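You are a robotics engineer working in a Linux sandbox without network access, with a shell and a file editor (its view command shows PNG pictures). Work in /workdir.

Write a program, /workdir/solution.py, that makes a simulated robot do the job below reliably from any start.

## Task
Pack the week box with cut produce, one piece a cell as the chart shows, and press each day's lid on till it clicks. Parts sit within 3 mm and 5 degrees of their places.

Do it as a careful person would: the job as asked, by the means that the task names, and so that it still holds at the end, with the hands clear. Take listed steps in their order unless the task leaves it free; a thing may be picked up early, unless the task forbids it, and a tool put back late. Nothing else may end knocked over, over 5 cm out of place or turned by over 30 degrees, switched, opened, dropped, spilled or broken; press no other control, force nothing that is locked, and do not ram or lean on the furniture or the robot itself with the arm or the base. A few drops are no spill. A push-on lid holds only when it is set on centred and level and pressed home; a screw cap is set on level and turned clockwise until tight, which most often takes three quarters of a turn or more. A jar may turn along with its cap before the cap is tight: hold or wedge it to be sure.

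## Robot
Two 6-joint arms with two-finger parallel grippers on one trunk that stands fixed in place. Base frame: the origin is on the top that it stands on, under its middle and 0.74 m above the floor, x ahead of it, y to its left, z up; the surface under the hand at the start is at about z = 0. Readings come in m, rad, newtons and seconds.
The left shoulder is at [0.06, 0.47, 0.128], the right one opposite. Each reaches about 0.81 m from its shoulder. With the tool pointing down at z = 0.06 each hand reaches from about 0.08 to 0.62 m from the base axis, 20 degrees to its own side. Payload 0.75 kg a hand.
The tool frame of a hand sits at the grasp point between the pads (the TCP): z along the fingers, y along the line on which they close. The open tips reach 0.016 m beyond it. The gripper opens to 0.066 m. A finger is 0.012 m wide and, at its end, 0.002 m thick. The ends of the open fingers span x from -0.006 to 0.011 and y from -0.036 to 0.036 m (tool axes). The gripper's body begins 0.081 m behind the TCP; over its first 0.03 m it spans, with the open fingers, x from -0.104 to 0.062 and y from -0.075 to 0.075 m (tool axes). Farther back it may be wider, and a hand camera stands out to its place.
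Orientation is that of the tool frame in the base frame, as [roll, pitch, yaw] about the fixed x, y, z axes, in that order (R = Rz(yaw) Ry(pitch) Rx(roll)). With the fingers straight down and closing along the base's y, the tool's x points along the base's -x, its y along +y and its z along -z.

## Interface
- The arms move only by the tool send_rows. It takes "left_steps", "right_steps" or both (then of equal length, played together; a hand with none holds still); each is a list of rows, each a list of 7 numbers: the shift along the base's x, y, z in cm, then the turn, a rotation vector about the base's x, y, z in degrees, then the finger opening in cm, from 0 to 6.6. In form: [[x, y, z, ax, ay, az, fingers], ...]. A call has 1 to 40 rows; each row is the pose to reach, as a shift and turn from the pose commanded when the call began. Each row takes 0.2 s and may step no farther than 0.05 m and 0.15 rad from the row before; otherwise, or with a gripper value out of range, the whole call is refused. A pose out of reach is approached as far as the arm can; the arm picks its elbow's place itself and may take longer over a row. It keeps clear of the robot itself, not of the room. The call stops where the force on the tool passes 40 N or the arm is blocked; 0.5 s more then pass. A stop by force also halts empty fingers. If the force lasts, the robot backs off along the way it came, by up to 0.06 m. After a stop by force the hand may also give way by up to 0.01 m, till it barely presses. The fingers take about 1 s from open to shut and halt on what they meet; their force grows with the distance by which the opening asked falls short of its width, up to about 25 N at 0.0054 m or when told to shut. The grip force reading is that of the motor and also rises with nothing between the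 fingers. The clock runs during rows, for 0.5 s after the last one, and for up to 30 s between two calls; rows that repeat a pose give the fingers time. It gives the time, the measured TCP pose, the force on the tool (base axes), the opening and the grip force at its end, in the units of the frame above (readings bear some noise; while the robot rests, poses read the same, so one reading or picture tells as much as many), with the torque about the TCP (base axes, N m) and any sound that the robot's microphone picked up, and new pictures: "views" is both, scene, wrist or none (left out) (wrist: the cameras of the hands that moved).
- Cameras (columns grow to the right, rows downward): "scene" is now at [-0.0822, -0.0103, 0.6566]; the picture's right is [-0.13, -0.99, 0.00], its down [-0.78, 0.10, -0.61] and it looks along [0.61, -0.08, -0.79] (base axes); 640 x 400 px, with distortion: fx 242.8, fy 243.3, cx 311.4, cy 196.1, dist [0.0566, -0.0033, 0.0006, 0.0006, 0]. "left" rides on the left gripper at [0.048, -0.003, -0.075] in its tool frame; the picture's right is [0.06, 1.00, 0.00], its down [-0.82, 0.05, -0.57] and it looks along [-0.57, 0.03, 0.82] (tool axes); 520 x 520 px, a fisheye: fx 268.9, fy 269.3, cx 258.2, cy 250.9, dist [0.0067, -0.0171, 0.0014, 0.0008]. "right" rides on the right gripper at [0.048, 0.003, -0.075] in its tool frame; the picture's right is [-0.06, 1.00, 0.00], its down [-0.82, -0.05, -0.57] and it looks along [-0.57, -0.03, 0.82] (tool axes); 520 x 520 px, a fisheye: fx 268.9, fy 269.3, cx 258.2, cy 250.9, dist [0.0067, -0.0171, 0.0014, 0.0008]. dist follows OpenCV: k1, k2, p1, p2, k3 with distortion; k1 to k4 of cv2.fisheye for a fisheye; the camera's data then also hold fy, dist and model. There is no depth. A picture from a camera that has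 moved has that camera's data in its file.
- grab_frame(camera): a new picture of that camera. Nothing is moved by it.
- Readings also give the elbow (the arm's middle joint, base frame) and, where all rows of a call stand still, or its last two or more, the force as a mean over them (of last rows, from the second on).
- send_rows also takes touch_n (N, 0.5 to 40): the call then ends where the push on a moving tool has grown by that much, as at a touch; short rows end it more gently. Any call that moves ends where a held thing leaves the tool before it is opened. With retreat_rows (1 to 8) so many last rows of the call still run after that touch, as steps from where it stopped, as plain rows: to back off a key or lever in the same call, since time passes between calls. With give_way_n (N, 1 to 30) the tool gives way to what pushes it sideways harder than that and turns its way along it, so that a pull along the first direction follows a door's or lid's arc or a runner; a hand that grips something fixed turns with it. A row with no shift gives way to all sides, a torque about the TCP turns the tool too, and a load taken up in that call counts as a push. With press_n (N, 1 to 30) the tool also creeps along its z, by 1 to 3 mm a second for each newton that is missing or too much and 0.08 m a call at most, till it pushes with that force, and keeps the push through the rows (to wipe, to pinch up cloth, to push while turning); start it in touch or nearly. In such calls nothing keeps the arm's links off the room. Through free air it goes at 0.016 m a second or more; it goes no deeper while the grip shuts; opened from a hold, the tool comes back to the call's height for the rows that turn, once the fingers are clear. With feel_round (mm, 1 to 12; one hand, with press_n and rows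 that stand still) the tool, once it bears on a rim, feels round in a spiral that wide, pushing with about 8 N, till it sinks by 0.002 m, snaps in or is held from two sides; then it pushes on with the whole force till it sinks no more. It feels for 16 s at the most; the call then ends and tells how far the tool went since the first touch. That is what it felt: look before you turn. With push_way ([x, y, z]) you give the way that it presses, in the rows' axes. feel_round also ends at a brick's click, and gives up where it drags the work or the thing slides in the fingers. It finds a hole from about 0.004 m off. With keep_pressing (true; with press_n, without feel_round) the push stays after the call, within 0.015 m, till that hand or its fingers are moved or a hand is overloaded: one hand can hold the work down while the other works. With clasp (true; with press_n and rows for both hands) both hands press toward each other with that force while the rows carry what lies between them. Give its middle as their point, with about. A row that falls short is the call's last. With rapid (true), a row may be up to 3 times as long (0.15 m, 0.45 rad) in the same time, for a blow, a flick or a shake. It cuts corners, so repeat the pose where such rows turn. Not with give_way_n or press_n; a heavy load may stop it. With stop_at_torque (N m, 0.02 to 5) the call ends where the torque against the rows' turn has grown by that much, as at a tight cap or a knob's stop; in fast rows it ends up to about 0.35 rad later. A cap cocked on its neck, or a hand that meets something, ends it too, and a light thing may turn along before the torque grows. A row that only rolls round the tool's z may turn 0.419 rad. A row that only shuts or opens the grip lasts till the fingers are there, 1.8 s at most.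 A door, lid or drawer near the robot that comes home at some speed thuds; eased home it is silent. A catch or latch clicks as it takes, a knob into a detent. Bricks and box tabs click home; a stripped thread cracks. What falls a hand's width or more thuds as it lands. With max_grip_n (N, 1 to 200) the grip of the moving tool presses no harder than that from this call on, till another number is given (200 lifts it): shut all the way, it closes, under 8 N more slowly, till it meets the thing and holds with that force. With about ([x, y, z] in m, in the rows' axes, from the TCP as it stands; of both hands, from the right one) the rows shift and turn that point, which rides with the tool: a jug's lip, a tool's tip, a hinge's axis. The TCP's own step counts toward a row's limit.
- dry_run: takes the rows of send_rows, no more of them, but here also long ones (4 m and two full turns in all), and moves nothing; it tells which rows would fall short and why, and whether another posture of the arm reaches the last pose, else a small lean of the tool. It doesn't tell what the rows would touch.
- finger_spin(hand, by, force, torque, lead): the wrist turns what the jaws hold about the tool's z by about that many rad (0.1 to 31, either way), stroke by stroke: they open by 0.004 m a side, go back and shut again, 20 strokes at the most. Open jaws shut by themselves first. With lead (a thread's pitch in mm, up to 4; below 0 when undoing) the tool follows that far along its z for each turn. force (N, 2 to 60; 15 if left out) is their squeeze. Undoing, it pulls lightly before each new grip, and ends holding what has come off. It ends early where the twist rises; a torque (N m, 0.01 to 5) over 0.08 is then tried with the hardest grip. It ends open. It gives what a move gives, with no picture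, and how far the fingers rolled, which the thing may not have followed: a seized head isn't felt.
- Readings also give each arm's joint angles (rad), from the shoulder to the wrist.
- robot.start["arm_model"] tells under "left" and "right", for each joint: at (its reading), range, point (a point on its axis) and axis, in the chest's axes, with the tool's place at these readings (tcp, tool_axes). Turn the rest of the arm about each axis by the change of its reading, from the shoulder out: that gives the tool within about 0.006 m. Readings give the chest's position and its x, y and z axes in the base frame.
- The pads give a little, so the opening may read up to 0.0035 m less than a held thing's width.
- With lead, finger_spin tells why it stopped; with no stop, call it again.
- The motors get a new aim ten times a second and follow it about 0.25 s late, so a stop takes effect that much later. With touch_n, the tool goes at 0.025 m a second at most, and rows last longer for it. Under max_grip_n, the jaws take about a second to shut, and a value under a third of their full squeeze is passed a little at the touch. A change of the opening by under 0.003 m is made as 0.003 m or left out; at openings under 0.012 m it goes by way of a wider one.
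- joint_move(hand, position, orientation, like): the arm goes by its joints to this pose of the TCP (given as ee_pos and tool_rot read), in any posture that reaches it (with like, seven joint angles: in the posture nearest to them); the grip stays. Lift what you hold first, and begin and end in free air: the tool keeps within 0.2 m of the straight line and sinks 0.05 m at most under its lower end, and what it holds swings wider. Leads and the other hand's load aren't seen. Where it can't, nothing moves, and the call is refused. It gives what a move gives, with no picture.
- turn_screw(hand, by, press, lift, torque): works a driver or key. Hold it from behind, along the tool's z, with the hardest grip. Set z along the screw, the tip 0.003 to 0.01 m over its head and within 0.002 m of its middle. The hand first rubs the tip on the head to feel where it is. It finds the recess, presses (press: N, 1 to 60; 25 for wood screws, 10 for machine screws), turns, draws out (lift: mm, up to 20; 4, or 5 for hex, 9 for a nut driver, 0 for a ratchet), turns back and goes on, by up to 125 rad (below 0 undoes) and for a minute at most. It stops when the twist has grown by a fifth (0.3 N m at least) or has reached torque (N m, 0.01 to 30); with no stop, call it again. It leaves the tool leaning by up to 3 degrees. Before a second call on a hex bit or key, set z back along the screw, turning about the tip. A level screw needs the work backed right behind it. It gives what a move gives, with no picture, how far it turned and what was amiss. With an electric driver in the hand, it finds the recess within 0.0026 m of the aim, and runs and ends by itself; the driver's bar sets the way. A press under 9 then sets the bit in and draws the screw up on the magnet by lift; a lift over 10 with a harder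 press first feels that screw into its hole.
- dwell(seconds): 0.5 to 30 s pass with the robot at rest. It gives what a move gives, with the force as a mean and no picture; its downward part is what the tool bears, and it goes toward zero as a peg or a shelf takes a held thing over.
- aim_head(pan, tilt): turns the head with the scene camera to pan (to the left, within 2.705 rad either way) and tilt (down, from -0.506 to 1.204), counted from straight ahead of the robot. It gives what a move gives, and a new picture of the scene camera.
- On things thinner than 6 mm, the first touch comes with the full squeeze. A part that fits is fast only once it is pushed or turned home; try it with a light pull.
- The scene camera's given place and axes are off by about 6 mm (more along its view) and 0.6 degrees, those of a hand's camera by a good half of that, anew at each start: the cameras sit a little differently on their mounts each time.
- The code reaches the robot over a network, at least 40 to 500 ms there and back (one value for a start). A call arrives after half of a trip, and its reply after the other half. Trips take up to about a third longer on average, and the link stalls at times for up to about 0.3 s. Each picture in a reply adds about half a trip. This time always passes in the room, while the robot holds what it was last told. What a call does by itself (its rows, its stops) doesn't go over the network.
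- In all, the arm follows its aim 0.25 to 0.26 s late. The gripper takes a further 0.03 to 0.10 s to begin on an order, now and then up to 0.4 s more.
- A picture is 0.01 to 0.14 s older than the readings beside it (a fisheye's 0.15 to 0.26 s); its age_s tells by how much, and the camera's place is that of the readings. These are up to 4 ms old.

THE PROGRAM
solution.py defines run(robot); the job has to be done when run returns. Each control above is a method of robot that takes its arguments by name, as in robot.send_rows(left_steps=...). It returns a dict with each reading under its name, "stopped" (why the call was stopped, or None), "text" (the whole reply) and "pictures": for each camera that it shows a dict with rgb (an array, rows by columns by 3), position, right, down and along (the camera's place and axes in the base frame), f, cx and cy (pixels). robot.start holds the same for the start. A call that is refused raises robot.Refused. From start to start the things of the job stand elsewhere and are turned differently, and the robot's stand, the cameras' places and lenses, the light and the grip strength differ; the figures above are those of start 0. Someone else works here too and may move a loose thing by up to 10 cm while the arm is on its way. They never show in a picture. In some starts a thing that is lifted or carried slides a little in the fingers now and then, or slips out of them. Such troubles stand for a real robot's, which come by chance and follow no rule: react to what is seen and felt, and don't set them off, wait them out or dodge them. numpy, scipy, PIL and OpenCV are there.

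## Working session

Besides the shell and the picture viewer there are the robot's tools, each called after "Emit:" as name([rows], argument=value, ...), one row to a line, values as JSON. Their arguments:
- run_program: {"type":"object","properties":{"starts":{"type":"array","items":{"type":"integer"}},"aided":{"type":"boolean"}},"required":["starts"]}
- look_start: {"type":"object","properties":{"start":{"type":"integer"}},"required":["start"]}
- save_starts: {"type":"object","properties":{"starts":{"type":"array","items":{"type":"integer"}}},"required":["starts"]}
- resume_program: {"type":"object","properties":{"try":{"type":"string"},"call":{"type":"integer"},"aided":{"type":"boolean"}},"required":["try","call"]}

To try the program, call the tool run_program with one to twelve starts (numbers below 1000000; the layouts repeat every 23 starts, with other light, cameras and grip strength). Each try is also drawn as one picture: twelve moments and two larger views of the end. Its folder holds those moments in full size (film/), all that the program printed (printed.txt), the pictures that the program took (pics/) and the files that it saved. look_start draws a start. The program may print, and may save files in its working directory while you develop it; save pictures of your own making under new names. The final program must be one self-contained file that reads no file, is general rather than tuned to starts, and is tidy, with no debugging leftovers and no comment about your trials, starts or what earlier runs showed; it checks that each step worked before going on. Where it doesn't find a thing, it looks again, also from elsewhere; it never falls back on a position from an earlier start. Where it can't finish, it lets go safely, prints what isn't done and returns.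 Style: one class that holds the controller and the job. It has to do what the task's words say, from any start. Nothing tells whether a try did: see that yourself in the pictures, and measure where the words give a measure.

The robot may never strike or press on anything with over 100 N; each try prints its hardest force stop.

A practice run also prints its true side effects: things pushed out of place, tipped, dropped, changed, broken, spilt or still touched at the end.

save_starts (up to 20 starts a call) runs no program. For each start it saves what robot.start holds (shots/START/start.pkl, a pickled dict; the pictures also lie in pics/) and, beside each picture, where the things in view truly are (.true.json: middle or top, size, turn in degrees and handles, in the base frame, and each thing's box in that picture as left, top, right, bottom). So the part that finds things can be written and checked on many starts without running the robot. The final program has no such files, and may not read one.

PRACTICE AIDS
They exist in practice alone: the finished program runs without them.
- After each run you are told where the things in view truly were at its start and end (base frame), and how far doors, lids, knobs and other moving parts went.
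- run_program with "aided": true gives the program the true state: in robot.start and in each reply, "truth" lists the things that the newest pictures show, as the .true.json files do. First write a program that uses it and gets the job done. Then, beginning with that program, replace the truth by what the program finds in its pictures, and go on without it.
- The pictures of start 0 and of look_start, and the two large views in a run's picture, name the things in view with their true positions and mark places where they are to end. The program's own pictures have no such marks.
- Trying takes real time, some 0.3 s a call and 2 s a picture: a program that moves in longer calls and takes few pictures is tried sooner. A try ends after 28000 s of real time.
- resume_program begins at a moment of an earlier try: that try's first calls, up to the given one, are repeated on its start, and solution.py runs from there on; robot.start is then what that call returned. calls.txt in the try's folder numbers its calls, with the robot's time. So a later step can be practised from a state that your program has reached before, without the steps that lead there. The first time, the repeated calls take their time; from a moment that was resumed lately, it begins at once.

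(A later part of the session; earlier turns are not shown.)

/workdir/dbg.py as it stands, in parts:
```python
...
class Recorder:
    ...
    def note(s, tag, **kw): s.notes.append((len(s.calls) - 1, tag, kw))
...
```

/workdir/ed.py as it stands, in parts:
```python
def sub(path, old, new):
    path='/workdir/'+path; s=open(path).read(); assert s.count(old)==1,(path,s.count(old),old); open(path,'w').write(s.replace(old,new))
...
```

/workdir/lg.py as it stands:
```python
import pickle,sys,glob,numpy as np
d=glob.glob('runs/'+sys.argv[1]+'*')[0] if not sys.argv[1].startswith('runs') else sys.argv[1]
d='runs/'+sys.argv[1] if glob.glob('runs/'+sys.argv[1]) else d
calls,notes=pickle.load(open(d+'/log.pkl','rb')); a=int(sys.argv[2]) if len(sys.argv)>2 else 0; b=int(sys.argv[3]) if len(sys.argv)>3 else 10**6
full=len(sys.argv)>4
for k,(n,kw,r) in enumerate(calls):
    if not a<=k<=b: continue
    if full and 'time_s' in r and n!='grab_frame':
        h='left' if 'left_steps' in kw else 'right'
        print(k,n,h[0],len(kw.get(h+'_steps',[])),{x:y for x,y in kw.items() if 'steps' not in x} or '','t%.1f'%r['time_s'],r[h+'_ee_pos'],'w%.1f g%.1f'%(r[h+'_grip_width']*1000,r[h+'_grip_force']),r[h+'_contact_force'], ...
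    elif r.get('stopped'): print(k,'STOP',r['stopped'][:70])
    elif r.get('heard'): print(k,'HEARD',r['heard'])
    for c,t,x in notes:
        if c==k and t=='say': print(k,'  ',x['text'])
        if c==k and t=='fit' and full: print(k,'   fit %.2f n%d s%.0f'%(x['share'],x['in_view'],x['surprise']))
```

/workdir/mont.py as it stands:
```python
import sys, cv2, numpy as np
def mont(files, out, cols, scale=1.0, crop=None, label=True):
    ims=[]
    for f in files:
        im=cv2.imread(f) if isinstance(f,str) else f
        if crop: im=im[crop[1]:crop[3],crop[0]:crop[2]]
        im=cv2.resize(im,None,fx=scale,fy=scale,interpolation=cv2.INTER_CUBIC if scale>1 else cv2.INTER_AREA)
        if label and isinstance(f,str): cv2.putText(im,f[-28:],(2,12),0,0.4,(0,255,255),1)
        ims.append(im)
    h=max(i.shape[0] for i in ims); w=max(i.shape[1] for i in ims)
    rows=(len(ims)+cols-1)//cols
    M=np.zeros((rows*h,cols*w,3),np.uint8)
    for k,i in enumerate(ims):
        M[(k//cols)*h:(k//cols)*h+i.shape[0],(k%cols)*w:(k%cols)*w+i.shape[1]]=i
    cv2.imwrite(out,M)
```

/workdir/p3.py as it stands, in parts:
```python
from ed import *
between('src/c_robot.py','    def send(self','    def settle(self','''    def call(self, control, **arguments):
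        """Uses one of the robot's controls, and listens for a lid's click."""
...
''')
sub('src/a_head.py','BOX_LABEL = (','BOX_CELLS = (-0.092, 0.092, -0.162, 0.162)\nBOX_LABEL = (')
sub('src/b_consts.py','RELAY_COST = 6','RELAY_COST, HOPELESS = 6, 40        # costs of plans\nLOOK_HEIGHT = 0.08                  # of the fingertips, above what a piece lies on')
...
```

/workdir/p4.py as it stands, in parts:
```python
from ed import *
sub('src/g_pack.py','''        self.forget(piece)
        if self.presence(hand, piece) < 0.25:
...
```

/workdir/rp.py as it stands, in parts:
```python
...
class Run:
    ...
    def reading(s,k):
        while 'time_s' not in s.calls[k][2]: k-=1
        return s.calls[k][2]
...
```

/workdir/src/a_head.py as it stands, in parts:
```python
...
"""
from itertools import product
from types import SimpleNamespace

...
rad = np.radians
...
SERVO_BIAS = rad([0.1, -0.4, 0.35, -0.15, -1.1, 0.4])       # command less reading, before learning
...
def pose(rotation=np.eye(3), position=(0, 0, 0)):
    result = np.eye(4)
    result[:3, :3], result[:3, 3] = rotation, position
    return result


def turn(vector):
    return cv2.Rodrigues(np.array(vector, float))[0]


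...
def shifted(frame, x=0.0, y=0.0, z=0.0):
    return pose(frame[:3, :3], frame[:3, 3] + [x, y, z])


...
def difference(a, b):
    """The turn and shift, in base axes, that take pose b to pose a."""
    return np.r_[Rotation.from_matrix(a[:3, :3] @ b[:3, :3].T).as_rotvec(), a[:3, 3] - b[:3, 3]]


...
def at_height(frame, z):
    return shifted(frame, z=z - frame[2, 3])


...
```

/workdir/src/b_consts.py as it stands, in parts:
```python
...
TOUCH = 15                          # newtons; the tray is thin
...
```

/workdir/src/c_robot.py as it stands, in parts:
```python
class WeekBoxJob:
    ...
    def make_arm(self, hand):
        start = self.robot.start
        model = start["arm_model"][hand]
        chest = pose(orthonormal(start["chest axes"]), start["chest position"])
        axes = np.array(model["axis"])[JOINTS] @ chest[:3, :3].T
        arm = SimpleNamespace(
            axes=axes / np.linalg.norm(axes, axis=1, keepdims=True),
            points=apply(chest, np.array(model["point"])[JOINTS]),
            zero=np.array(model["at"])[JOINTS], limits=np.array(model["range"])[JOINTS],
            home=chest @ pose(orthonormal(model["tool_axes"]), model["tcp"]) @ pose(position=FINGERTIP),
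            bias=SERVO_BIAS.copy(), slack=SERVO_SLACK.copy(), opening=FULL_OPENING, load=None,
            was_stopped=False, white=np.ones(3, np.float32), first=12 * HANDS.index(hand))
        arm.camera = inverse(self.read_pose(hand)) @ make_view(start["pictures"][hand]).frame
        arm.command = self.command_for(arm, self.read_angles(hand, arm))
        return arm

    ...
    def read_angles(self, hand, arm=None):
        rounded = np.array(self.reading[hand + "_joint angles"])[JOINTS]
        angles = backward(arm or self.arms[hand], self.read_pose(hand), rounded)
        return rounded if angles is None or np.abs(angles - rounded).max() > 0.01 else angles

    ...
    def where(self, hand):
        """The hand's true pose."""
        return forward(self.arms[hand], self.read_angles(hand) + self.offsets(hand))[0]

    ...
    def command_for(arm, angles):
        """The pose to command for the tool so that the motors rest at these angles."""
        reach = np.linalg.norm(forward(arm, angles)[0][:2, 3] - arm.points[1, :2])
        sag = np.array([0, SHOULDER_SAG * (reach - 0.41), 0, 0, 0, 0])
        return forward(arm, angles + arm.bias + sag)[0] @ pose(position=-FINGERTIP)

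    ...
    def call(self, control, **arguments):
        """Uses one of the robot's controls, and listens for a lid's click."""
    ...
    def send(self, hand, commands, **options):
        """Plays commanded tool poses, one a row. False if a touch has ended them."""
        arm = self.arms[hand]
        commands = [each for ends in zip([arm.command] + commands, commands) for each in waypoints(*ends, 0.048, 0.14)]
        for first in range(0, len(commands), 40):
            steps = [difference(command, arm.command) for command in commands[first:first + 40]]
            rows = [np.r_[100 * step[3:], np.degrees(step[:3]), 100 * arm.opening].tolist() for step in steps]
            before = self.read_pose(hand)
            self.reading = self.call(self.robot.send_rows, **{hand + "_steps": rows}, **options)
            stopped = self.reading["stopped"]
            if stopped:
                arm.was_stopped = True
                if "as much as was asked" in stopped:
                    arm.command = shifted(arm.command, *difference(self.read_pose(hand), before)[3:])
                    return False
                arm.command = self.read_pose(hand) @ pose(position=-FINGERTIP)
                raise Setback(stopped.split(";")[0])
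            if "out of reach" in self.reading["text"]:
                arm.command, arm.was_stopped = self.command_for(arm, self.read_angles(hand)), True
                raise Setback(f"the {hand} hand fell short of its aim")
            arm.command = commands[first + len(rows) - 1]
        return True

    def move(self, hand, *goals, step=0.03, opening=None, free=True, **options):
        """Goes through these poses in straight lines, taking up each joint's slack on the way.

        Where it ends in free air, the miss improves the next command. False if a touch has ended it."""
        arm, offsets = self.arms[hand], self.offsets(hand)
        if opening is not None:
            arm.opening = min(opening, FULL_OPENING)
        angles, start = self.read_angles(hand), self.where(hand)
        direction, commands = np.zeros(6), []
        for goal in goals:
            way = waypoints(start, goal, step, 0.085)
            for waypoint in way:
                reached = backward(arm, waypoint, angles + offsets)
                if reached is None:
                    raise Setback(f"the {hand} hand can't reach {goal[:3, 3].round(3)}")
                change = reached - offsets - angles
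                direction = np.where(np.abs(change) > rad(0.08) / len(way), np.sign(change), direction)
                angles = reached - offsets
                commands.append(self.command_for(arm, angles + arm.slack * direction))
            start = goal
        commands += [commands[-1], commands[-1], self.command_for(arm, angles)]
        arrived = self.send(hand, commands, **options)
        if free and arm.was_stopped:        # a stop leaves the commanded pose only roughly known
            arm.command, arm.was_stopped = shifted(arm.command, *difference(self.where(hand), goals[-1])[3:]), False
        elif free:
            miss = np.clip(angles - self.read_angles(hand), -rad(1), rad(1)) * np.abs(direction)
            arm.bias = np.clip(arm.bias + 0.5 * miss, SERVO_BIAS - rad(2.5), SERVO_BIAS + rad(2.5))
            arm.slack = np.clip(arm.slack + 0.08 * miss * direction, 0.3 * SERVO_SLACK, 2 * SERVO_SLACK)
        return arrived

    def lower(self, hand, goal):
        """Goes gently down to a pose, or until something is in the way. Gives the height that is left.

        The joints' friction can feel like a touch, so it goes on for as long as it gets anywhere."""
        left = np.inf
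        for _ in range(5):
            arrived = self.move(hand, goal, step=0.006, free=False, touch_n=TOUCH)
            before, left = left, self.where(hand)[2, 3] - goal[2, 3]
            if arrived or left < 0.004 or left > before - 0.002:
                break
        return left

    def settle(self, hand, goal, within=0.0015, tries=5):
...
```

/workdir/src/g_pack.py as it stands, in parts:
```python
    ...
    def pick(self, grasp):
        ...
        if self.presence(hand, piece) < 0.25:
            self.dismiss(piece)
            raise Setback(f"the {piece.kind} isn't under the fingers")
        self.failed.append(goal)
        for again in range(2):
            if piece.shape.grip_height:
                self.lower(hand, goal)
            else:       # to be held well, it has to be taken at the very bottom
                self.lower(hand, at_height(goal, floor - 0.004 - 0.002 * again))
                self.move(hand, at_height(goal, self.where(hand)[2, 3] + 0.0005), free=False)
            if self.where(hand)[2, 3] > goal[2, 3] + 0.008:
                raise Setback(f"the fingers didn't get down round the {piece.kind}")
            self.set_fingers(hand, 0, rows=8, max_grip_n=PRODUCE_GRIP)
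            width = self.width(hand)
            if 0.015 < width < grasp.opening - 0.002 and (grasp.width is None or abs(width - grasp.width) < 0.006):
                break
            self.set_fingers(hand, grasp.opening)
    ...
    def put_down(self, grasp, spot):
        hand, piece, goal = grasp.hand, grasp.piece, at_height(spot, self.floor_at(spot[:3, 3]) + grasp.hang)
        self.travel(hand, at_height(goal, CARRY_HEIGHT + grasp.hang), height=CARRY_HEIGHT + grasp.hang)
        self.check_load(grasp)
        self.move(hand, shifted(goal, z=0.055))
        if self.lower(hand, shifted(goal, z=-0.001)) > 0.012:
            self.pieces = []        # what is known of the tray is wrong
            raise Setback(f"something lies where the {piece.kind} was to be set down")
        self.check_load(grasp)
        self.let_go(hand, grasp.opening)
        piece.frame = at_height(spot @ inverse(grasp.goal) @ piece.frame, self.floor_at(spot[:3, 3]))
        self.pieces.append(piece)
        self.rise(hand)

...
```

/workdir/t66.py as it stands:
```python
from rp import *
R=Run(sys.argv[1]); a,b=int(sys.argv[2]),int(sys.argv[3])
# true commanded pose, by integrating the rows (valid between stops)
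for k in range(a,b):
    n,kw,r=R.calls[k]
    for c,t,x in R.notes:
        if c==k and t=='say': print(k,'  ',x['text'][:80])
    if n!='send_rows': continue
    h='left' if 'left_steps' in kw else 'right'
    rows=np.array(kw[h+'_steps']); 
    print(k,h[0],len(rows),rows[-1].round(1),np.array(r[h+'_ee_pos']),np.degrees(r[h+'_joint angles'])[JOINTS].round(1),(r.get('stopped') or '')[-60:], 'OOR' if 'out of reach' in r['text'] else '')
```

```bash
cd /workdir && cat runs/020_start11/printed.txt | cut -c1-200 | head -20; python3 - <<'E'
import pickle,numpy as np
calls,notes=pickle.load(open('/workdir/runs/020_start11/log.pkl','rb'))
for k,(n,kw,r) in enumerate(calls):
    if n=='joint_move':
        print(k,kw); print(r['text'][:700]); print(calls[k-1][2]['time_s'],calls[k-1][2]['right_ee_pos'],calls[k-1][2]['right_tool_rot'])
E
```

```text
before [ 2.9 -1.6 -0.9  1.1  0.5  1.1]
stopped in row 3 (right hand): the force on the tool passed its limit at 49 N (the readings are from after the stop) [0.1077, -0.1935, 0.0142]
after stop [ 11.6  -7.3 -10.4   1.6   2.8  -2. ]
after joint move [  1.9  -4.5 -11.4   1.6   0.5  -4.7]
after short [-0.4 -0.4 -7.3  0.1 -1.6 -1.5]
0 2 206.4 102
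89 {'hand': 'right', 'position': [0.1144519510160134, -0.19179502943370189, 0.1344411159859755], 'orientation': [-3.078060281527701, 0.055323723156358806, -2.04272641220193], 'like': [1.435, -0.211, 0.0, 2.129, -0.084, 1.196, 0.367]}
time_s: 181.3
left_ee_pos: [0.2426, 0.3816, 0.2479]
left_tool_rot: [3.142, -0.005, -3.141]
left_contact_force: [-0.8, 0.1, 0.5]
left_wrist_torque: [-0.01, 0.04, 0.02]
left_grip_width: 0.0661
left_grip_force: 0.1
left_joint angles: [0.447, -0.511, 0.0, 1.986, 0.003, 1.672, 0.447]
left_elbow: [-0.025, 0.5109, 0.4189]
right_ee_pos: [0.114, -0.1924, 0.1327]
right_tool_rot: [-3.077, 0.051, -2.042]
right_contact_force: [-0.5, -1.2, -0.4]
right_wrist_torque: [0.22, 0.01, -0.01]
right_grip_width: 0.0
right_grip_force: 0.0
right_joint angles: [1.433, -0.211, 0.0, 2.129, -0.084, 1.199, 0.365]
right_elbow: [0.0592, -0.475, 0.4341]
chest position: [-0.0002, -0.0, 0.128]
chest axes: [[1.0, 0.0, 0.0], [0.
180.3 [0.114, -0.1914, 0.1327] [-3.079, 0.054, -2.044]
```

```bash
cd /workdir && python3 t66.py 024_start61 258 292 | cut -c1-170; cat > t67.py <<'E'
from rp import *
R=Run(sys.argv[1]); last=None
for k,(n,kw,r) in enumerate(R.calls):
    t=r.get('truth') if isinstance(r,dict) else None
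    for x in t or []:
        if x['name'] in ('week box','week pan'):
            last=last or {}
            c=np.array(x['centre'][:2])
            if x['name'] not in last or np.linalg.norm(c-last[x['name']])>.003: print(k,x['name'],c,x.get('yaw')); last[x['name']]=c
E
python3 t67.py 024_start61
```

```text
259 l 5 [ 0.6 -4.1  0.1  0.2  0.  -2.3  6.6] [0.252  0.1488 0.1771] [59.4  2.8 96.5 -0.4 79.6 -2.3]  
260    cand apple 0 [0.268 0.162 0.004] 0.60/0.40
261 l 16 [  1.8   1.   -7.6   1.6  -1.  -55.8   6.6] [0.2695 0.1602 0.0996] [ 55.9   7.3 106.    0.   66.4 -61.9]  
262    look left apple  0.61 off 2
263 l 11 [  1.3   1.4   0.   -8.4   6.9 -25.    6.6] [0.2805 0.1751 0.1007] [  46.9    6.9  107.2   12.8   67.3 -100.7]  
264    look left apple  0.60 off 6
264    pick left apple [0.26  0.16  0.004] h-115 t12 c1.1
265 l 11 [-1.6 -0.7 -4.3 -0.8 -0.  24.7  5.1] [0.2648 0.1689 0.0584] [ 50.    6.7 116.7  13.4  52.1 -75.8]  
266    presence apple 0.32
267 l 11 [-0.4 -0.8 -4.2 -0.  -0.1 -0.   5.1] [0.2612 0.1597 0.0218] [ 51.4  11.4 118.8  14.9  44.6 -76.1] ose now lies on the row's line, as far along as the tool got 
268 l 4 [-0.   0.1 -0.5 -0.  -0.1 -0.   5.1] [0.2625 0.158  0.0216] [ 51.4  11.4 118.8  15.2  44.  -76.5]  
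269 l 4 [ 0.   0.   0.5  0.  -0.   0.   5.1] [0.2615 0.1598 0.0216] [ 51.4  11.4 118.7  14.9  44.7 -75.8]  
270 l 8 [0. 0. 0. 0. 0. 0. 0.] [0.2615 0.16   0.0218] [ 51.4  11.3 118.7  14.7  44.7 -76.1]  
271    held 21.4 hang 0.8
271 l 9 [ 0.5  1.   7.5 -0.4 -0.3  0.6  0. ] [0.266  0.1701 0.0957] [ 49.8   2.4 114.2  12.4  57.7 -73.4]  
272 l 22 [ -0.7 -25.4   0.6  -3.4   2.   74.8   0. ] [ 0.2602 -0.0831  0.0911] [72.8 43.6 49.9 -8.3 75.5 32.3]  
274 l 4 [ 0.3  0.1 -1.3  0.4  0.6  0.1  0. ] [ 0.262  -0.0821  0.083 ] [72.5 43.6 51.5 -7.9 73.9 32.1]  
275 l 4 [ 0.1  0.2 -0.5  0.8  0.6 -0.1  0. ] [ 0.262  -0.0804  0.0743] [72.3 44.6 51.3 -7.4 74.3 31.6]  
276 l 4 [ 0.1  0.2 -0.3  0.7  0.3 -0.2  0. ] [ 0.2629 -0.0773  0.0722] [72.  44.7 51.3 -7.  75.  31. ]  
277 l 4 [-0.   0.2 -0.   0.5  0.1 -0.2  0. ] [ 0.2628 -0.077   0.0705] [72.  44.7 51.5 -7.  74.9 30.6]  
278 l 4 [-0.   0.1 -0.   0.2  0.1 -0.   0. ] [ 0.2625 -0.076   0.0711] [72.  44.7 51.4 -7.  75.2 30.6]  
279 l 6 [-0.4  0.8  1.   1.6  0.6 -0.2  0. ] [ 0.2596 -0.0681  0.0843] [72.  43.6 50.8 -6.9 78.6 30.3]  
280 l 21 [  0.1  23.2   0.1  -2.1   2.  -75.4   0. ] [0.2591 0.1665 0.0905] [ 50.4   4.2 112.9  13.3  59.9 -73.7]  
281 l 4 [-0.  -0.2 -1.8 -0.2 -0.7 -0.2  0. ] [0.2578 0.1663 0.0673] [ 50.9   6.7 114.6  13.2  56.4 -74.4]  
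282 l 11 [ 0.  -0.2 -5.4 -0.6 -0.7 -0.   0. ] [0.2585 0.162  0.0216] [ 51.3  11.7 118.2  15.   46.6 -76.7] ose now lies on the row's line, as far along as the tool got 
283 l 5 [0.  0.  0.  0.  0.  0.  5.1] [0.2573 0.1615 0.0221] [ 51.4  11.6 118.2  15.   46.8 -76.7]  
284    SETBACK the left hand doesn't get to its place
284 l 10 [ 0.4  1.8  9.   0.1  0.3 -0.3  5.1] [0.2652 0.1776 0.1148] [ 48.7   1.  112.   12.6  63.5 -74.9]  
285 l 5 [ 0.3 -0.2 -1.4 -0.5 -1.1  0.4  6.6] [0.2631 0.1808 0.0912] [ 48.9   2.5 114.9  12.4  59.4 -74.9]  
286    look left apple  0.47 off 12
287 l 12 [ -0.3   0.2   0.    0.8   0.2 -29.8   6.6] [0.263  0.1824 0.091 ] [  48.3    6.1  110.3   12.4   67.  -104.3]  
288    look left apple  0.64 off 6
288    pick left apple [0.245 0.166 0.004] h-115 t12 c1.1
289 l 13 [-1.8 -0.5 -4.1 -0.9 -0.3 29.8  5.1] [0.2445 0.1764 0.0524] [ 51.9   4.7 120.8  13.3  50.5 -74. ]  
290 l 4 [0.  0.1 0.  0.1 0.  0.  5.1] [0.2455 0.1764 0.058 ] [ 51.7   3.8 120.7  13.5  50.9 -74.4]  
291 l 4 [ 0.   0.1 -0.2  0.3  0.1 -0.1  5.1] [0.2457 0.1776 0.054 ] [ 51.8   4.4 120.6  13.1  50.8 -74. ]  
0 week box [ 0.265 -0.146] -85.0
386 week box [ 0.264 -0.141] -84.0
387 week box [ 0.246 -0.017] -80.0
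416 week box [ 0.244 -0.013] -80.0
```

```bash
cd /workdir && cat > t68.py <<'E'
from rp import *
R=Run(sys.argv[1]); h=sys.argv[2]
stops=[k for k,c in enumerate(R.calls) if isinstance(c[2],dict) and c[2].get('stopped') and h+'_steps' in c[1]]
print('stops',stops); last=None
for c,t,n in R.notes:
    if t=='state':
        a=n['arms'][h]; b=np.degrees(a.bias-SERVO_BIAS).round(1)
        if last is None or np.abs(b-last).max()>.25: print(c,b,np.degrees(a.slack).round(2)); last=b
E
python3 t68.py 024_start61 left;  python3 t68.py 024_start54 left; python3 t68.py 024_start60 left; python3 lg.py 024_start61 267 279 f | cut -c1-150
```

```text
stops [234, 235, 249, 250, 267, 282, 296, 297, 351, 352, 374, 375, 389, 403, 404, 418]
0 [0. 0. 0. 0. 0. 0.] [0.1  0.65 0.45 0.15 0.15 0.15]
34 [-0.1 -0.2  0.1  0.3 -0.1 -0.2] [0.04 0.55 0.52 0.21 0.23 0.15]
51 [-0.1  0.3 -1.1  0.1  0.4 -0. ] [0.04 0.69 0.4  0.21 0.22 0.11]
96 [-0.1  0.2 -0.8 -0.1  0.3  0.2] [0.06 0.81 0.44 0.14 0.17 0.13]
208 [-0.3  0.5 -1.3 -0.   0.5 -0.1] [0.08 0.76 0.4  0.04 0.26 0.11]
219 [ 0.   0.2 -0.8 -0.2  0.3  0.2] [0.07 0.78 0.39 0.09 0.24 0.11]
240 [-0.   0.5 -0.8  0.   0.2  0. ] [0.13 0.85 0.48 0.08 0.3  0.08]
256 [-0.3  0.9 -1.   0.5 -0.6  0.2] [0.16 0.72 0.4  0.04 0.29 0.04]
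284 [ 0.5  1.8 -2.5 -0.2  1.5  0.7] [0.14 1.05 0.82 0.21 0.3  0.28]
303 [ 0.5  1.3 -2.4 -0.7  1.9  1.5] [0.15 0.91 0.78 0.17 0.19 0.24]
356 [ 0.8  0.8 -2.5 -0.8  2.   1.4] [0.12 0.85 0.73 0.08 0.12 0.08]
391 [-0.8  1.5 -2.5  1.8  1.9 -1. ] [0.16 1.14 0.89 0.12 0.23 0.09]
421 [-1.5  1.  -2.   2.5  1.2 -2.5] [0.2  1.3  0.79 0.3  0.22 0.22]
424 [-2.   0.4 -1.4  2.5  0.2 -2.5] [0.2  1.24 0.8  0.29 0.22 0.21]
431 [-1.2  2.2 -2.5  2.1  2.2 -1. ] [0.15 1.22 0.8  0.29 0.22 0.13]
484 [-1.8  1.  -2.5  1.5  1.9 -0.8] [0.04 0.72 0.74 0.3  0.15 0.15]
537 [-1.9  1.5 -2.5  1.5  1.7 -1.1] [0.12 0.52 0.77 0.3  0.24 0.12]
558 [-1.2  1.6 -2.   2.5  2.  -1. ] [0.03 0.36 0.9  0.3  0.3  0.2 ]
638 [ 2.5  0.7 -1.1 -2.2  1.4  2.5] [0.03 0.55 0.84 0.1  0.22 0.14]
stops [39, 56]
0 [0. 0. 0. 0. 0. 0.] [0.1  0.65 0.45 0.15 0.15 0.15]
32 [-0.  -0.  -0.3  0.4  0.  -0.1] [0.1  0.67 0.54 0.24 0.15 0.16]
45 [-0.2  0.6 -0.7  0.3 -0.2 -0.1] [0.11 0.72 0.44 0.21 0.18 0.15]
58 [-0.4  0.6 -1.   0.4 -0.1 -0.2] [0.12 0.72 0.4  0.22 0.13 0.17]
80 [-0.6  1.2 -2.2  1.2  1.2 -1.1] [0.13 0.79 0.32 0.29 0.04 0.07]
94 [-0.3  1.3 -2.5  1.2  1.4 -0.8] [0.11 0.83 0.31 0.28 0.07 0.06]
117 [-0.5  1.6 -2.5  1.2  1.6 -0.8] [0.07 0.8  0.49 0.25 0.04 0.07]
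126 [ 0.1  2.3 -2.5  0.1  2.5 -0.1] [0.17 0.87 0.81 0.27 0.3  0.08]
153 [ 0.1  1.9 -2.5  0.2  2.5 -0.1] [0.09 0.94 0.9  0.16 0.3  0.13]
162 [ 0.2  2.4 -2.5  0.2  2.5  0.1] [0.11 0.94 0.9  0.15 0.3  0.07]
171 [ 0.2  2.1 -2.5  0.1  2.5  0.1] [0.12 0.87 0.9  0.16 0.3  0.08]
216 [ 0.2  2.4 -2.5  0.   2.5  0.1] [0.16 0.89 0.9  0.15 0.3  0.12]
stops [121, 122, 195, 392, 393]
0 [0. 0. 0. 0. 0. 0.] [0.1  0.65 0.45 0.15 0.15 0.15]
34 [ 0.1 -0.  -0.4  0.2  0.1  0.1] [0.03 0.71 0.54 0.14 0.17 0.07]
52 [-0.1  0.4 -1.3  0.2  0.6  0.1] [0.06 0.81 0.44 0.08 0.19 0.11]
61 [-0.1  0.2 -1.   0.2  0.3 -0.1] [0.06 0.83 0.43 0.08 0.22 0.11]
114 [-0.1  0.2 -1.1  0.2  0.6 -0. ] [0.07 0.86 0.43 0.12 0.2  0.07]
137 [-0.2  1.2 -2.5  0.7  2.4 -0.1] [0.12 1.   0.9  0.28 0.3  0.13]
162 [ 0.4  0.8 -1.9  0.   1.7  0.8] [0.15 1.06 0.82 0.25 0.25 0.1 ]
200 [ 0.2  1.2 -2.   0.   2.   0.2] [0.08 0.98 0.82 0.2  0.14 0.04]
214 [ 0.1 -0.4  1.3  0.  -1.6 -0.3] [0.1  0.93 0.82 0.19 0.27 0.1 ]
251 [ 0.3 -0.6  1.8 -0.1 -1.6 -0.1] [0.05 0.98 0.48 0.11 0.3  0.16]
264 [ 0.3 -0.   1.1  0.3 -1.7 -0.3] [0.08 0.93 0.31 0.13 0.21 0.22]
281 [ 0.4 -0.4  1.6 -0.  -1.6 -0.2] [0.06 0.99 0.25 0.08 0.22 0.24]
299 [ 0.3 -0.1  1.1  0.2 -1.8  0.1] [0.08 0.87 0.2  0.11 0.14 0.29]
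320 [ 0.3 -0.4  1.5 -0.1 -1.5 -0. ] [0.07 0.92 0.14 0.07 0.19 0.28]
334 [ 0.2  0.   0.9  0.2 -1.8 -0.2] [0.13 0.98 0.14 0.09 0.19 0.3 ]
350 [ 0.2 -0.4  1.4  0.  -1.6 -0.4] [0.13 1.04 0.14 0.06 0.22 0.28]
361 [ 0.1 -0.1  1.   0.2 -1.7 -0.3] [0.14 0.99 0.16 0.04 0.19 0.29]
382 [ 0.2 -0.5  1.6 -0.1 -1.4 -0.1] [0.16 1.07 0.14 0.08 0.15 0.23]
401 [-0.1 -0.2  0.9  0.4 -1.7 -0.8] [0.15 1.05 0.22 0.16 0.24 0.3 ]
420 [ 0.2 -0.5  1.2 -0.  -1.5 -0.6] [0.11 1.1  0.17 0.09 0.28 0.3 ]
434 [-0.3 -0.3  1.2  0.7 -1.9 -1.1] [0.08 0.95 0.22 0.09 0.23 0.26]
450 [ 0.1 -0.6  1.4  0.2 -1.7 -0.7] [0.03 1.   0.2  0.16 0.27 0.3 ]
466 [ 0.1 -0.4  1.   0.2 -1.8 -0.4] [0.09 0.92 0.2  0.23 0.25 0.3 ]
478 [ 0.5 -0.6  1.3 -0.2 -1.6 -0.1] [0.03 0.95 0.16 0.17 0.28 0.3 ]
500 [ 0.3 -0.9  1.5 -0.1 -1.7 -0.3] [0.04 0.96 0.14 0.12 0.27 0.3 ]
513 [-0.  -0.4  1.1  0.4 -1.8 -0.7] [0.05 0.93 0.23 0.18 0.29 0.3 ]
533 [ 0.3 -0.6  1.3 -0.1 -1.6 -0.3] [0.03 0.95 0.2  0.11 0.3  0.3 ]
267 send_rows l 11 {'touch_n': 15} t593.1 [0.2612, 0.1597, 0.0218] w51.0 g0.1 [-0.4, 0.3, 3.0] stopped in row 10 (left hand): the force on the tool ch
268 send_rows l 4 {'touch_n': 15} t594.7 [0.2625, 0.158, 0.0216] w51.2 g0.8 [-0.7, 1.1, 12.3]  
269 send_rows l 4  t596.1 [0.2615, 0.1598, 0.0216] w50.8 g0.0 [0.5, 0.1, 1.2]  
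270 send_rows l 8 {'max_grip_n': 15} t599.9 [0.2615, 0.16, 0.0218] w21.4 g16.0 [-0.7, 1.2, -0.6]  
271 send_rows l 9  t602.3 [0.266, 0.1701, 0.0957] w21.4 g15.7 [1.7, -1.8, -0.5]  
271    held 21.4 hang 0.8
272 send_rows l 22  t607.4 [0.2602, -0.0831, 0.0911] w21.4 g15.7 [0.0, 0.9, -1.1]  
273    fit 0.91 n513 s3
274 send_rows l 4  t609.0 [0.262, -0.0821, 0.083] w21.4 g16.0 [0.5, -1.2, 0.6]  
275 send_rows l 4  t610.4 [0.262, -0.0804, 0.0743] w21.4 g15.5 [1.7, -6.4, 1.8]  
276 send_rows l 4  t611.9 [0.2629, -0.0773, 0.0722] w21.4 g15.8 [-1.3, 3.4, -2.3]  
277 send_rows l 4  t613.3 [0.2628, -0.077, 0.0705] w21.4 g15.3 [5.5, -18.6, 2.9]  
278 send_rows l 4  t614.7 [0.2625, -0.076, 0.0711] w21.4 g15.7 [-1.1, 2.9, -2.4]  
279 send_rows l 6  t616.5 [0.2596, -0.0681, 0.0843] w21.4 g15.8 [1.6, -2.3, -0.4]  
```

```bash
cd /workdir && cat > t69.py <<'E'
from rp import *
R=Run(sys.argv[1]); h=sys.argv[2]; a,b=int(sys.argv[3]),int(sys.argv[4])
c0,n=[(c,n) for c,t,n in R.notes if t=='state' and c<=a][-1]; C=n['arms'][h].command.copy()
def P(r): return pose(Rotation.from_euler('xyz',r[h+'_tool_rot']).as_matrix(),r[h+'_ee_pos'])
for k in range(c0+1,b):
    nm,kw,r=R.calls[k]
    if h+'_steps' not in kw: continue
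    rows=np.array(kw[h+'_steps']); row=rows[-1]
    if r.get('stopped'):
        print(r['stopped'][:400]); print(rows[:,:3].round(2).tolist(), np.array(r[h+'_ee_pos'])-np.array(R.reading(k-1)[h+'_ee_pos']))
        C=shifted(C,*(np.array(r[h+'_ee_pos'])-np.array(R.reading(k-1)[h+'_ee_pos'])))
    else: C=pose(turn(rad(row[3:6]))@C[:3,:3],C[:3,3]+row[:3]/100)
    d=difference(C,P(r)); print(k,np.array(r[h+'_ee_pos']),np.degrees(d[:3]).round(1),(1000*d[3:]).round(1))
E
python3 t69.py 024_start61 left 256 285; python3 t69.py 024_start60 left 114 137
```

```text
257 [0.2451 0.1915 0.1748] [-0.9 -0.3  1.2] [ 3.3 -8.1  1.7]
259 [0.252  0.1488 0.1771] [-0.5 -0.2  0.9] [ 2.6 -6.8  0.6]
261 [0.2695 0.1602 0.0996] [-0.5 -1.   1.1] [ 2.8 -8.7  1.9]
263 [0.2805 0.1751 0.1007] [-0.3 -1.3  0.9] [ 4.9 -9.9  1. ]
265 [0.2648 0.1689 0.0584] [-0.4 -1.1  1.2] [  4.3 -10.5   0.6]
stopped in row 10 (left hand): the force on the tool changed by as much as was asked; the commanded pose now lies on the row's line, as far along as the tool got
[[-0.3, 0.11, -1.2], [-0.36, 0.01, -1.72], [-0.41, -0.09, -2.25], [-0.46, -0.2, -2.77], [-0.52, -0.3, -3.29], [-0.57, -0.4, -3.82], [-0.63, -0.5, -4.34], [-0.68, -0.61, -4.86], [-0.68, -0.61, -4.86], [-0.68, -0.61, -4.86], [-0.38, -0.83, -4.17]] [-0.0036 -0.0092 -0.0366]
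267 [0.2612 0.1597 0.0218] [ 0.  -0.6  0.5] [  4.3 -10.5   0.6]
268 [0.2625 0.158  0.0216] [ 0.6 -0.4  0.5] [ 2.7 -7.8 -4.3]
269 [0.2615 0.1598 0.0216] [ 0.1 -0.8  0.1] [ 3.7 -9.5  0.9]
270 [0.2615 0.16   0.0218] [ 0.  -0.7  0.6] [ 3.7 -9.7  0.7]
271 [0.266  0.1701 0.0957] [-0.1 -0.7  0.9] [ 4.  -9.4  1.4]
272 [ 0.2602 -0.0831  0.0911] [-1.6  0.1  0.6] [ 2.6 -9.9 11.9]
274 [ 0.262  -0.0821  0.083 ] [-1.   0.4  0.6] [  3.4 -10.1   6.9]
275 [ 0.262  -0.0804  0.0743] [-1.3  0.2  0.6] [ 4.3 -9.7 10.7]
276 [ 0.2629 -0.0773  0.0722] [-1.3  0.   0.6] [  4.  -10.5   9.8]
277 [ 0.2628 -0.077   0.0705] [-0.9  0.2  0.8] [ 3.9 -9.  11.2]
278 [ 0.2625 -0.076   0.0711] [-0.9  0.1  0.8] [ 4.  -9.4 10.5]
279 [ 0.2596 -0.0681  0.0843] [-1.1  0.2  0.5] [ 3.2 -9.   7.2]
280 [0.2591 0.1665 0.0905] [ 0.2 -0.7  0.6] [  5.  -11.2   1.6]
281 [0.2578 0.1663 0.0673] [-0.9 -1.4  0.8] [  5.9 -13.2   6.9]
stopped in row 10 (left hand): the force on the tool changed by as much as was asked; the commanded pose now lies on the row's line, as far along as the tool got
[[-0.66, 0.68, -2.29], [-0.63, 0.61, -2.88], [-0.6, 0.55, -3.47], [-0.58, 0.48, -4.06], [-0.55, 0.41, -4.65], [-0.52, 0.35, -5.24], [-0.49, 0.28, -5.84], [-0.46, 0.21, -6.43], [-0.46, 0.21, -6.43], [-0.46, 0.21, -6.43], [0.05, -0.24, -5.39]] [ 0.0007 -0.0043 -0.0457]
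282 [0.2585 0.162  0.0216] [ 0.2 -0.5  0.5] [  5.9 -13.2   6.9]
283 [0.2573 0.1615 0.0221] [ 0.1 -0.6  0.7] [  7.1 -12.7   6.4]
284 [0.2652 0.1776 0.1148] [ 0.5 -0.2  0.5] [  3.4 -11.2   3.2]
115 [0.2372 0.2069 0.102 ] [-1.3 -0.9  0.2] [ 2.6 -6.7  1.9]
117 [0.2247 0.1646 0.0558] [ 0.  -0.5  0.6] [ 2.4 -3.4 -5.8]
118 [0.2246 0.1652 0.0561] [-1.2 -0.8  0.3] [ 2.6 -7.1  1.2]
119 [0.226  0.1643 0.0563] [-1.4 -0.7 -0.1] [ 2.4 -6.3  1.1]
stopped in row 9 (left hand): the force on the tool changed by as much as was asked; the commanded pose now lies on the row's line, as far along as the tool got
[[-0.02, 0.43, -1.23], [0.03, 0.59, -1.74], [0.07, 0.75, -2.25], [0.12, 0.92, -2.75], [0.17, 1.08, -3.26], [0.22, 1.24, -3.77], [0.27, 1.41, -4.28], [0.31, 1.57, -4.79], [0.31, 1.57, -4.79], [0.31, 1.57, -4.79], [0.35, 1.18, -4.11]] [ 0.0029  0.0098 -0.0343]
121 [0.2289 0.1741 0.022 ] [-0.7 -0.4  0.4] [ 2.4 -6.3  1.1]
stopped in row 2 (left hand): the force on the tool changed by as much as was asked; the commanded pose now lies on the row's line, as far along as the tool got
[[-0.05, 0.47, -1.04], [0.01, 0.61, -1.36], [0.01, 0.61, -1.36], [0.01, 0.61, -1.36], [0.05, 0.22, -0.67]] [ 0.0001 -0.0001 -0.0002]
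122 [0.229  0.174  0.0218] [-0.5 -0.3  0.7] [ 2.4 -6.3  1.1]
123 [0.2285 0.1755 0.0217] [-1.6 -0.6  0.3] [ 3.3 -5.5  1.4]
124 [0.2289 0.1757 0.0219] [-1.6 -0.4  0.3] [ 2.9 -5.7  1.2]
125 [0.2212 0.1598 0.0953] [-1.8 -0.6  0.5] [ 4.7 -6.5  1.6]
126 [ 0.2867 -0.0788  0.0932] [-1.4  0.2  0.4] [ 5.7 -6.7 12.2]
128 [ 0.2879 -0.0792  0.0821] [-1.4  0.1  0.4] [ 5.7 -6.3 10.5]
129 [ 0.2883 -0.0796  0.0787] [-1.5  0.1  0.5] [ 5.8 -5.7 13.5]
130 [ 0.2881 -0.0788  0.0792] [-1.7  0.1  0.7] [ 6.5 -6.4 15.6]
131 [ 0.2894 -0.0776  0.0804] [-1.6  0.1  0.6] [ 5.2 -6.2 14. ]
132 [ 0.2892 -0.0765  0.0799] [-1.9  0.1  0.6] [ 4.9 -7.1 14.4]
133 [ 0.2898 -0.0768  0.0554] [-1.9  0.   0.6] [ 4.8 -7.3 14.8]
134 [ 0.2899 -0.0778  0.0558] [-1.7  0.1  0.7] [ 4.7 -6.3 14.4]
135 [ 0.289  -0.078   0.1092] [-1.5  0.   0.8] [ 4.7 -5.1 14.9]
136 [ 0.2889 -0.0774  0.1099] [-1.7 -0.   0.7] [ 4.8 -5.7 14.2]
```

```bash
cd /workdir && python3 lg.py 024_start61 372 392 f | cut -c1-130; python3 t66.py 024_start61 384 389 | cut -c1-150
```

```text
372 send_rows l 4  t820.7 [0.2358, 0.2179, 0.0609] w51.2 g0.0 [1.3, -4.4, 1.0]  
373    presence apple 0.38
374 send_rows l 11 {'touch_n': 15} t824.0 [0.2453, 0.2219, 0.0221] w51.2 g0.1 [0.0, -0.3, 3.5] stopped in row 10 (left hand): the 
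375 send_rows l 5 {'touch_n': 15} t825.4 [0.2453, 0.2212, 0.0221] w51.2 g1.0 [-1.1, -0.2, 3.6] stopped in row 3 (left hand): the f
376 send_rows l 4  t826.8 [0.2431, 0.224, 0.0226] w51.2 g0.2 [-1.5, 5.8, -1.6]  
377 send_rows l 8 {'max_grip_n': 15} t830.7 [0.2421, 0.2225, 0.0232] w21.0 g15.5 [-3.8, 5.1, 0.0]  
378 send_rows l 9  t833.1 [0.2328, 0.2169, 0.0982] w21.0 g15.2 [1.1, -4.2, 0.3]  
378    held 21.0 hang 2.1
379 send_rows l 20  t837.9 [0.2695, -0.072, 0.0987] w20.2 g13.1 [2.2, -7.1, 0.8]  
380    fit 0.89 n546 s3
381 send_rows l 4  t839.5 [0.2701, -0.0726, 0.0888] w20.2 g12.7 [2.0, -7.5, 1.6]  
382 send_rows l 4  t841.0 [0.2697, -0.0712, 0.0849] w20.2 g12.3 [1.6, -4.6, 1.6]  
383 send_rows l 4  t842.4 [0.2693, -0.0704, 0.0766] w20.2 g12.7 [1.8, -6.2, 0.0]  
384 send_rows l 4  t843.8 [0.2695, -0.069, 0.0704] w20.2 g12.9 [0.2, 0.8, -0.9]  
385 send_rows l 4  t845.2 [0.2694, -0.0698, 0.068] w20.2 g12.5 [0.3, -3.0, 0.6]  
386 send_rows l 6  t847.0 [0.266, -0.0622, 0.0759] w19.9 g12.0 [2.7, -9.5, 2.2]  
387 send_rows l 18  t851.4 [0.2387, 0.2273, 0.0852] w19.7 g15.8 [-2.3, 5.3, -0.6]  
388 send_rows l 4  t852.8 [0.2407, 0.2257, 0.0703] w19.7 g15.8 [-0.9, 2.4, 1.5]  
389 send_rows l 12 {'touch_n': 15} t856.0 [0.2412, 0.2275, 0.0223] w19.7 g15.6 [0.8, 0.8, 1.2] stopped in row 9 (left hand): the f
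390 send_rows l 5  t858.0 [0.2404, 0.2287, 0.0232] w51.7 g0.1 [-1.5, 1.3, 2.9]  
391 send_rows l 10  t860.7 [0.2282, 0.2189, 0.1137] w51.9 g0.0 [1.5, -2.9, 2.9]  
391    SETBACK the left hand doesn't get to its place
392 send_rows l 6  t862.7 [0.2219, 0.2197, 0.0924] w65.7 g0.0 [0.2, -0.2, -5.1]  
384 l 4 [-0.   0.  -0.5  0.5  0.2  0.1  0. ] [ 0.2695 -0.069   0.0704] [71.1 42.5 55.8 -7.1 71.8 30. ]  
385 l 4 [-0.   0.  -0.5  0.5  0.2 -0.1  0. ] [ 0.2694 -0.0698  0.068 ] [71.1 42.7 55.8 -7.  71.5 29.4]  
386 l 6 [-0.4  0.7  0.8  0.8  0.3 -0.6  0. ] [ 0.266  -0.0622  0.0759] [71.1 41.1 57.1 -6.7 72.9 28.6]  
387 l 18 [-2.6 28.9  0.2  1.1 -1.1 66.2  0. ] [0.2387 0.2273 0.0852] [ 62.3  -2.5 122.7 -14.8  62.9  91.7]  
388 l 4 [ 0.1 -0.1 -1.7 -0.9 -0.2 -0.1  0. ] [0.2407 0.2257 0.0703] [ 61.8  -1.5 124.7 -14.9  58.3  92.1]  
```

```bash
cd /workdir && cat ed.py && python3 - <<'E'
from ed import *
p='src/c_robot.py'
sub(p,"was_stopped=False, white=","is_adrift=True, white=")
sub(p,"""                arm.was_stopped = True
""","""                arm.is_adrift = True
""")
sub(p,"arm.command, arm.was_stopped = self.command_for(arm, self.read_angles(hand)), True","arm.command, arm.is_adrift = self.command_for(arm, self.read_angles(hand)), True")
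sub(p,"""        if free and arm.was_stopped:        # a stop leaves the commanded pose only roughly known
            arm.command, arm.was_stopped = shifted(arm.command, *difference(self.where(hand), goals[-1])[3:]), False
""","""        if free and arm.is_adrift:
            self.anchor(hand)
""")
sub(p,"""    def lower(self, hand, goal):
        \"\"\"Goes gently down to a pose, or until something is in the way. Gives the height that is left.

        The joints' friction can feel like a touch, so it goes on for as long as it gets anywhere.\"\"\"
        left = np.inf
        for _ in range(5):
            arrived = self.move(hand, goal, step=0.006, free=False, touch_n=TOUCH)
            before, left = left, self.where(hand)[2, 3] - goal[2, 3]
            if arrived or left < 0.004 or left > before - 0.002:
                break
        return left
""","""    def anchor(self, hand):
        \"\"\"Rows are relative, and a stop leaves their origin only roughly known. This sets it anew.\"\"\"
        arm = self.arms[hand]
        with suppress(Setback):
            self.reading = self.call(
                self.robot.joint_move, hand=hand, position=arm.command[:3, 3].tolist(), like=self.reading[hand + "_joint angles"],
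                orientation=Rotation.from_matrix(arm.command[:3, :3]).as_euler("xyz").tolist())
            arm.is_adrift = self.reading["stopped"] is not None

    def lower(self, hand, goal, beyond=0.0):
        \"\"\"Goes gently down to a pose, aiming so far beyond it, or until something is in the way. Gives the height left.

        The joints' friction can feel like a touch, so it goes on for as long as it gets anywhere.\"\"\"
        left = np.inf
        for _ in range(5):
            arrived = self.move(hand, shifted(goal, z=-beyond), step=0.006, free=False, touch_n=TOUCH)
            before, left = left, self.where(hand)[2, 3] - goal[2, 3]
            if arrived or left < 0.003 or left > before - 0.002:
                break
        return left
""")
sub('src/a_head.py',"from itertools import product\n","from contextlib import suppress\nfrom itertools import product\n")
p='src/g_pack.py'
sub(p,"self.lower(hand, at_height(goal, floor - 0.004 - 0.002 * again))","self.lower(hand, goal, beyond=0.004 + 0.002 * again)")
sub(p,"if self.lower(hand, shifted(goal, z=-0.001)) > 0.012:","if self.lower(hand, goal, beyond=0.001) > 0.012:")
sub('dbg.py',"""    def lower(self, hand, goal):
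        left = super().lower(hand, goal);""","""    def send(self, hand, commands, **o):
        ok = super().send(hand, commands, **o); a = self.arms[hand]
        self.robot.note('sent', hand=hand, command=a.command.copy(), adrift=a.is_adrift, guarded=bool(o), load=a.load is not None, bias=a.bias.copy(), slack=a.slack.copy(), commands=[c.copy() for c in commands[-4:]]); return ok
    def lower(self, hand, goal, beyond=0.0):
        left = super().lower(hand, goal, beyond);""")
E
grep -n "was_stopped" src/*.py; python3 build.py e12.py; cat e8.py
```

```text
def sub(path, old, new):
    path='/workdir/'+path; s=open(path).read(); assert s.count(old)==1,(path,s.count(old),old); open(path,'w').write(s.replace(old,new))
def between(path, start, end, new):
    path='/workdir/'+path; s=open(path).read(); a=s.index(start); b=s.index(end,a) if end else len(s); open(path,'w').write(s[:a]+new+s[b:])
def run(robot):
    def body(j):
        j.run(); j.robot.grab_frame(camera='scene')
    debug_run(robot,body)
```

Emit:
run_program(starts=[54,61], aided=true)

```text
start 54: the program ran to its end; ended at 1171 s after 533 calls; force stops 0; side effects: none; picture: runs/025_start54/film.png
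truly, at the start (base frame, m): week box middle [0.295, -0.142, 0.03], turned -92.0 degrees; kale floret middle [0.479, 0.258, 0.023], turned -81.0 degrees; cucumber round middle [0.413, 0.254, 0.024], turned -65.0 degrees; apple wedge middle [0.222, 0.242, 0.018], turned -64.0 degrees; carrot stub middle [0.351, 0.248, 0.019], turned -86.0 degrees; apple wedge middle [0.227, 0.168, 0.018], turned -104.0 degrees; pineapple cube middle [0.288, 0.243, 0.025], turned -86.0 degrees; pineapple cube middle [0.292, 0.172, 0.025], turned -62.0 degrees; kale floret middle [0.483, 0.187, 0.023], turned -87.0 degrees; cucumber round middle [0.42, 0.182, 0.024], turned -100.0 degrees; apple wedge middle [0.234, 0.097, 0.018], turned -105.0 degrees; carrot stub middle [0.355, 0.177, 0.019], turned -107.0 degrees; kale floret middle [0.488, 0.113, 0.023], turned -104.0 degrees; cucumber round middle [0.423, 0.11, 0.024], turned -66.0 degrees; pineapple cube middle [0.294, 0.103, 0.025], turned -101.0 degrees; carrot stub middle [0.36, 0.107, 0.019], turned -66.0 degrees
truly, at the end (base frame, m): week box middle [0.296, -0.142, 0.03], turned -92.0 degrees; kale floret middle [0.245, -0.202, 0.023], turned -152.0 degrees; cucumber round middle [0.363, -0.277, 0.024], turned -120.0 degrees; apple wedge middle [0.368, -0.211, 0.018], turned -136.0 degrees; carrot stub middle [0.24, -0.271, 0.019], turned -94.0 degrees; apple wedge middle [0.31, -0.074, 0.018], turned -38.0 degrees; pineapple cube middle [0.305, -0.275, 0.025], turned 86.0 degrees; pineapple cube middle [0.372, -0.146, 0.021], turned -141.0 degrees; kale floret middle [0.296, -0.135, 0.021], turned -137.0 degrees; cucumber round middle [0.245, -0.138, 0.024], turned -117.0 degrees; apple wedge middle [0.239,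 -0.014, 0.021], turned -5.0 degrees; carrot stub middle [0.306, -0.208, 0.019], turned -93.0 degrees; kale floret middle [0.374, -0.015, 0.023], turned -53.0 degrees; cucumber round middle [0.31, -0.01, 0.024], turned -73.0 degrees; pineapple cube middle [0.249, -0.07, 0.025], turned 177.0 degrees; carrot stub middle [0.369, -0.082, 0.019], turned -92.0 degrees
15 0 1170.9 534

start 61: the program ran to its end; ended at 1840 s after 786 calls; force stops 0; side effects: sprout wheat was pushed out of place; picture: runs/025_start61/film.png
truly, at the start (base frame, m): week box middle [0.265, -0.146, 0.03], turned -85.0 degrees; kale floret middle [0.502, 0.256, 0.023], turned -88.0 degrees; cucumber round middle [0.437, 0.26, 0.024], turned -71.0 degrees; apple wedge middle [0.245, 0.269, 0.018], turned -70.0 degrees; carrot stub middle [0.374, 0.26, 0.019], turned -92.0 degrees; apple wedge middle [0.242, 0.196, 0.018], turned -111.0 degrees; pineapple cube middle [0.311, 0.263, 0.025], turned -92.0 degrees; pineapple cube middle [0.307, 0.192, 0.025], turned -69.0 degrees; kale floret middle [0.499, 0.185, 0.023], turned -94.0 degrees; cucumber round middle [0.435, 0.187, 0.024], turned -106.0 degrees; apple wedge middle [0.241, 0.124, 0.018], turned -111.0 degrees; carrot stub middle [0.37, 0.19, 0.019], turned -114.0 degrees; kale floret middle [0.495, 0.111, 0.023], turned -110.0 degrees; cucumber round middle [0.43, 0.115, 0.024], turned -73.0 degrees; pineapple cube middle [0.302, 0.123, 0.025], turned -108.0 degrees; carrot stub middle [0.367, 0.12, 0.019], turned -72.0 degrees
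truly, at the end (base frame, m): week box middle [0.265, -0.147, 0.03], turned -85.0 degrees; kale floret middle [0.263, -0.143, 0.022], turned -121.0 degrees; cucumber round middle [0.346, -0.273, 0.024], turned -152.0 degrees; apple wedge middle [0.342, -0.204, 0.018], turned -136.0 degrees; carrot stub middle [0.227, -0.284, 0.019], turned -175.0 degrees; apple wedge middle [0.269, -0.081, 0.018], turned -30.0 degrees; pineapple cube middle [0.289, -0.28, 0.025], turned 91.0 degrees; pineapple cube middle [0.338, -0.14, 0.025], turned -177.0 degrees; kale floret middle [0.331, -0.005, 0.021], turned -36.0 degrees; cucumber round middle [0.214, -0.151, 0.024], turned 158.0 degrees; apple wedge middle [0.204, -0.011, 0.018], turned -11.0 degrees; carrot stub middle [0.281, -0.212, 0.019], turned -175.0 degrees; kale floret middle [0.222, 0.03, 0.019], turned 5.0 degrees; cucumber round middle [0.265, -0.016, 0.024], turned -75.0 degrees; pineapple cube middle [0.209, -0.083, 0.025], turned -175.0 degrees; carrot stub middle [0.331, -0.078, 0.019], turned -85.0 degrees
Giving up: 12 setbacks in a row.
14 0 1840.2 787
```

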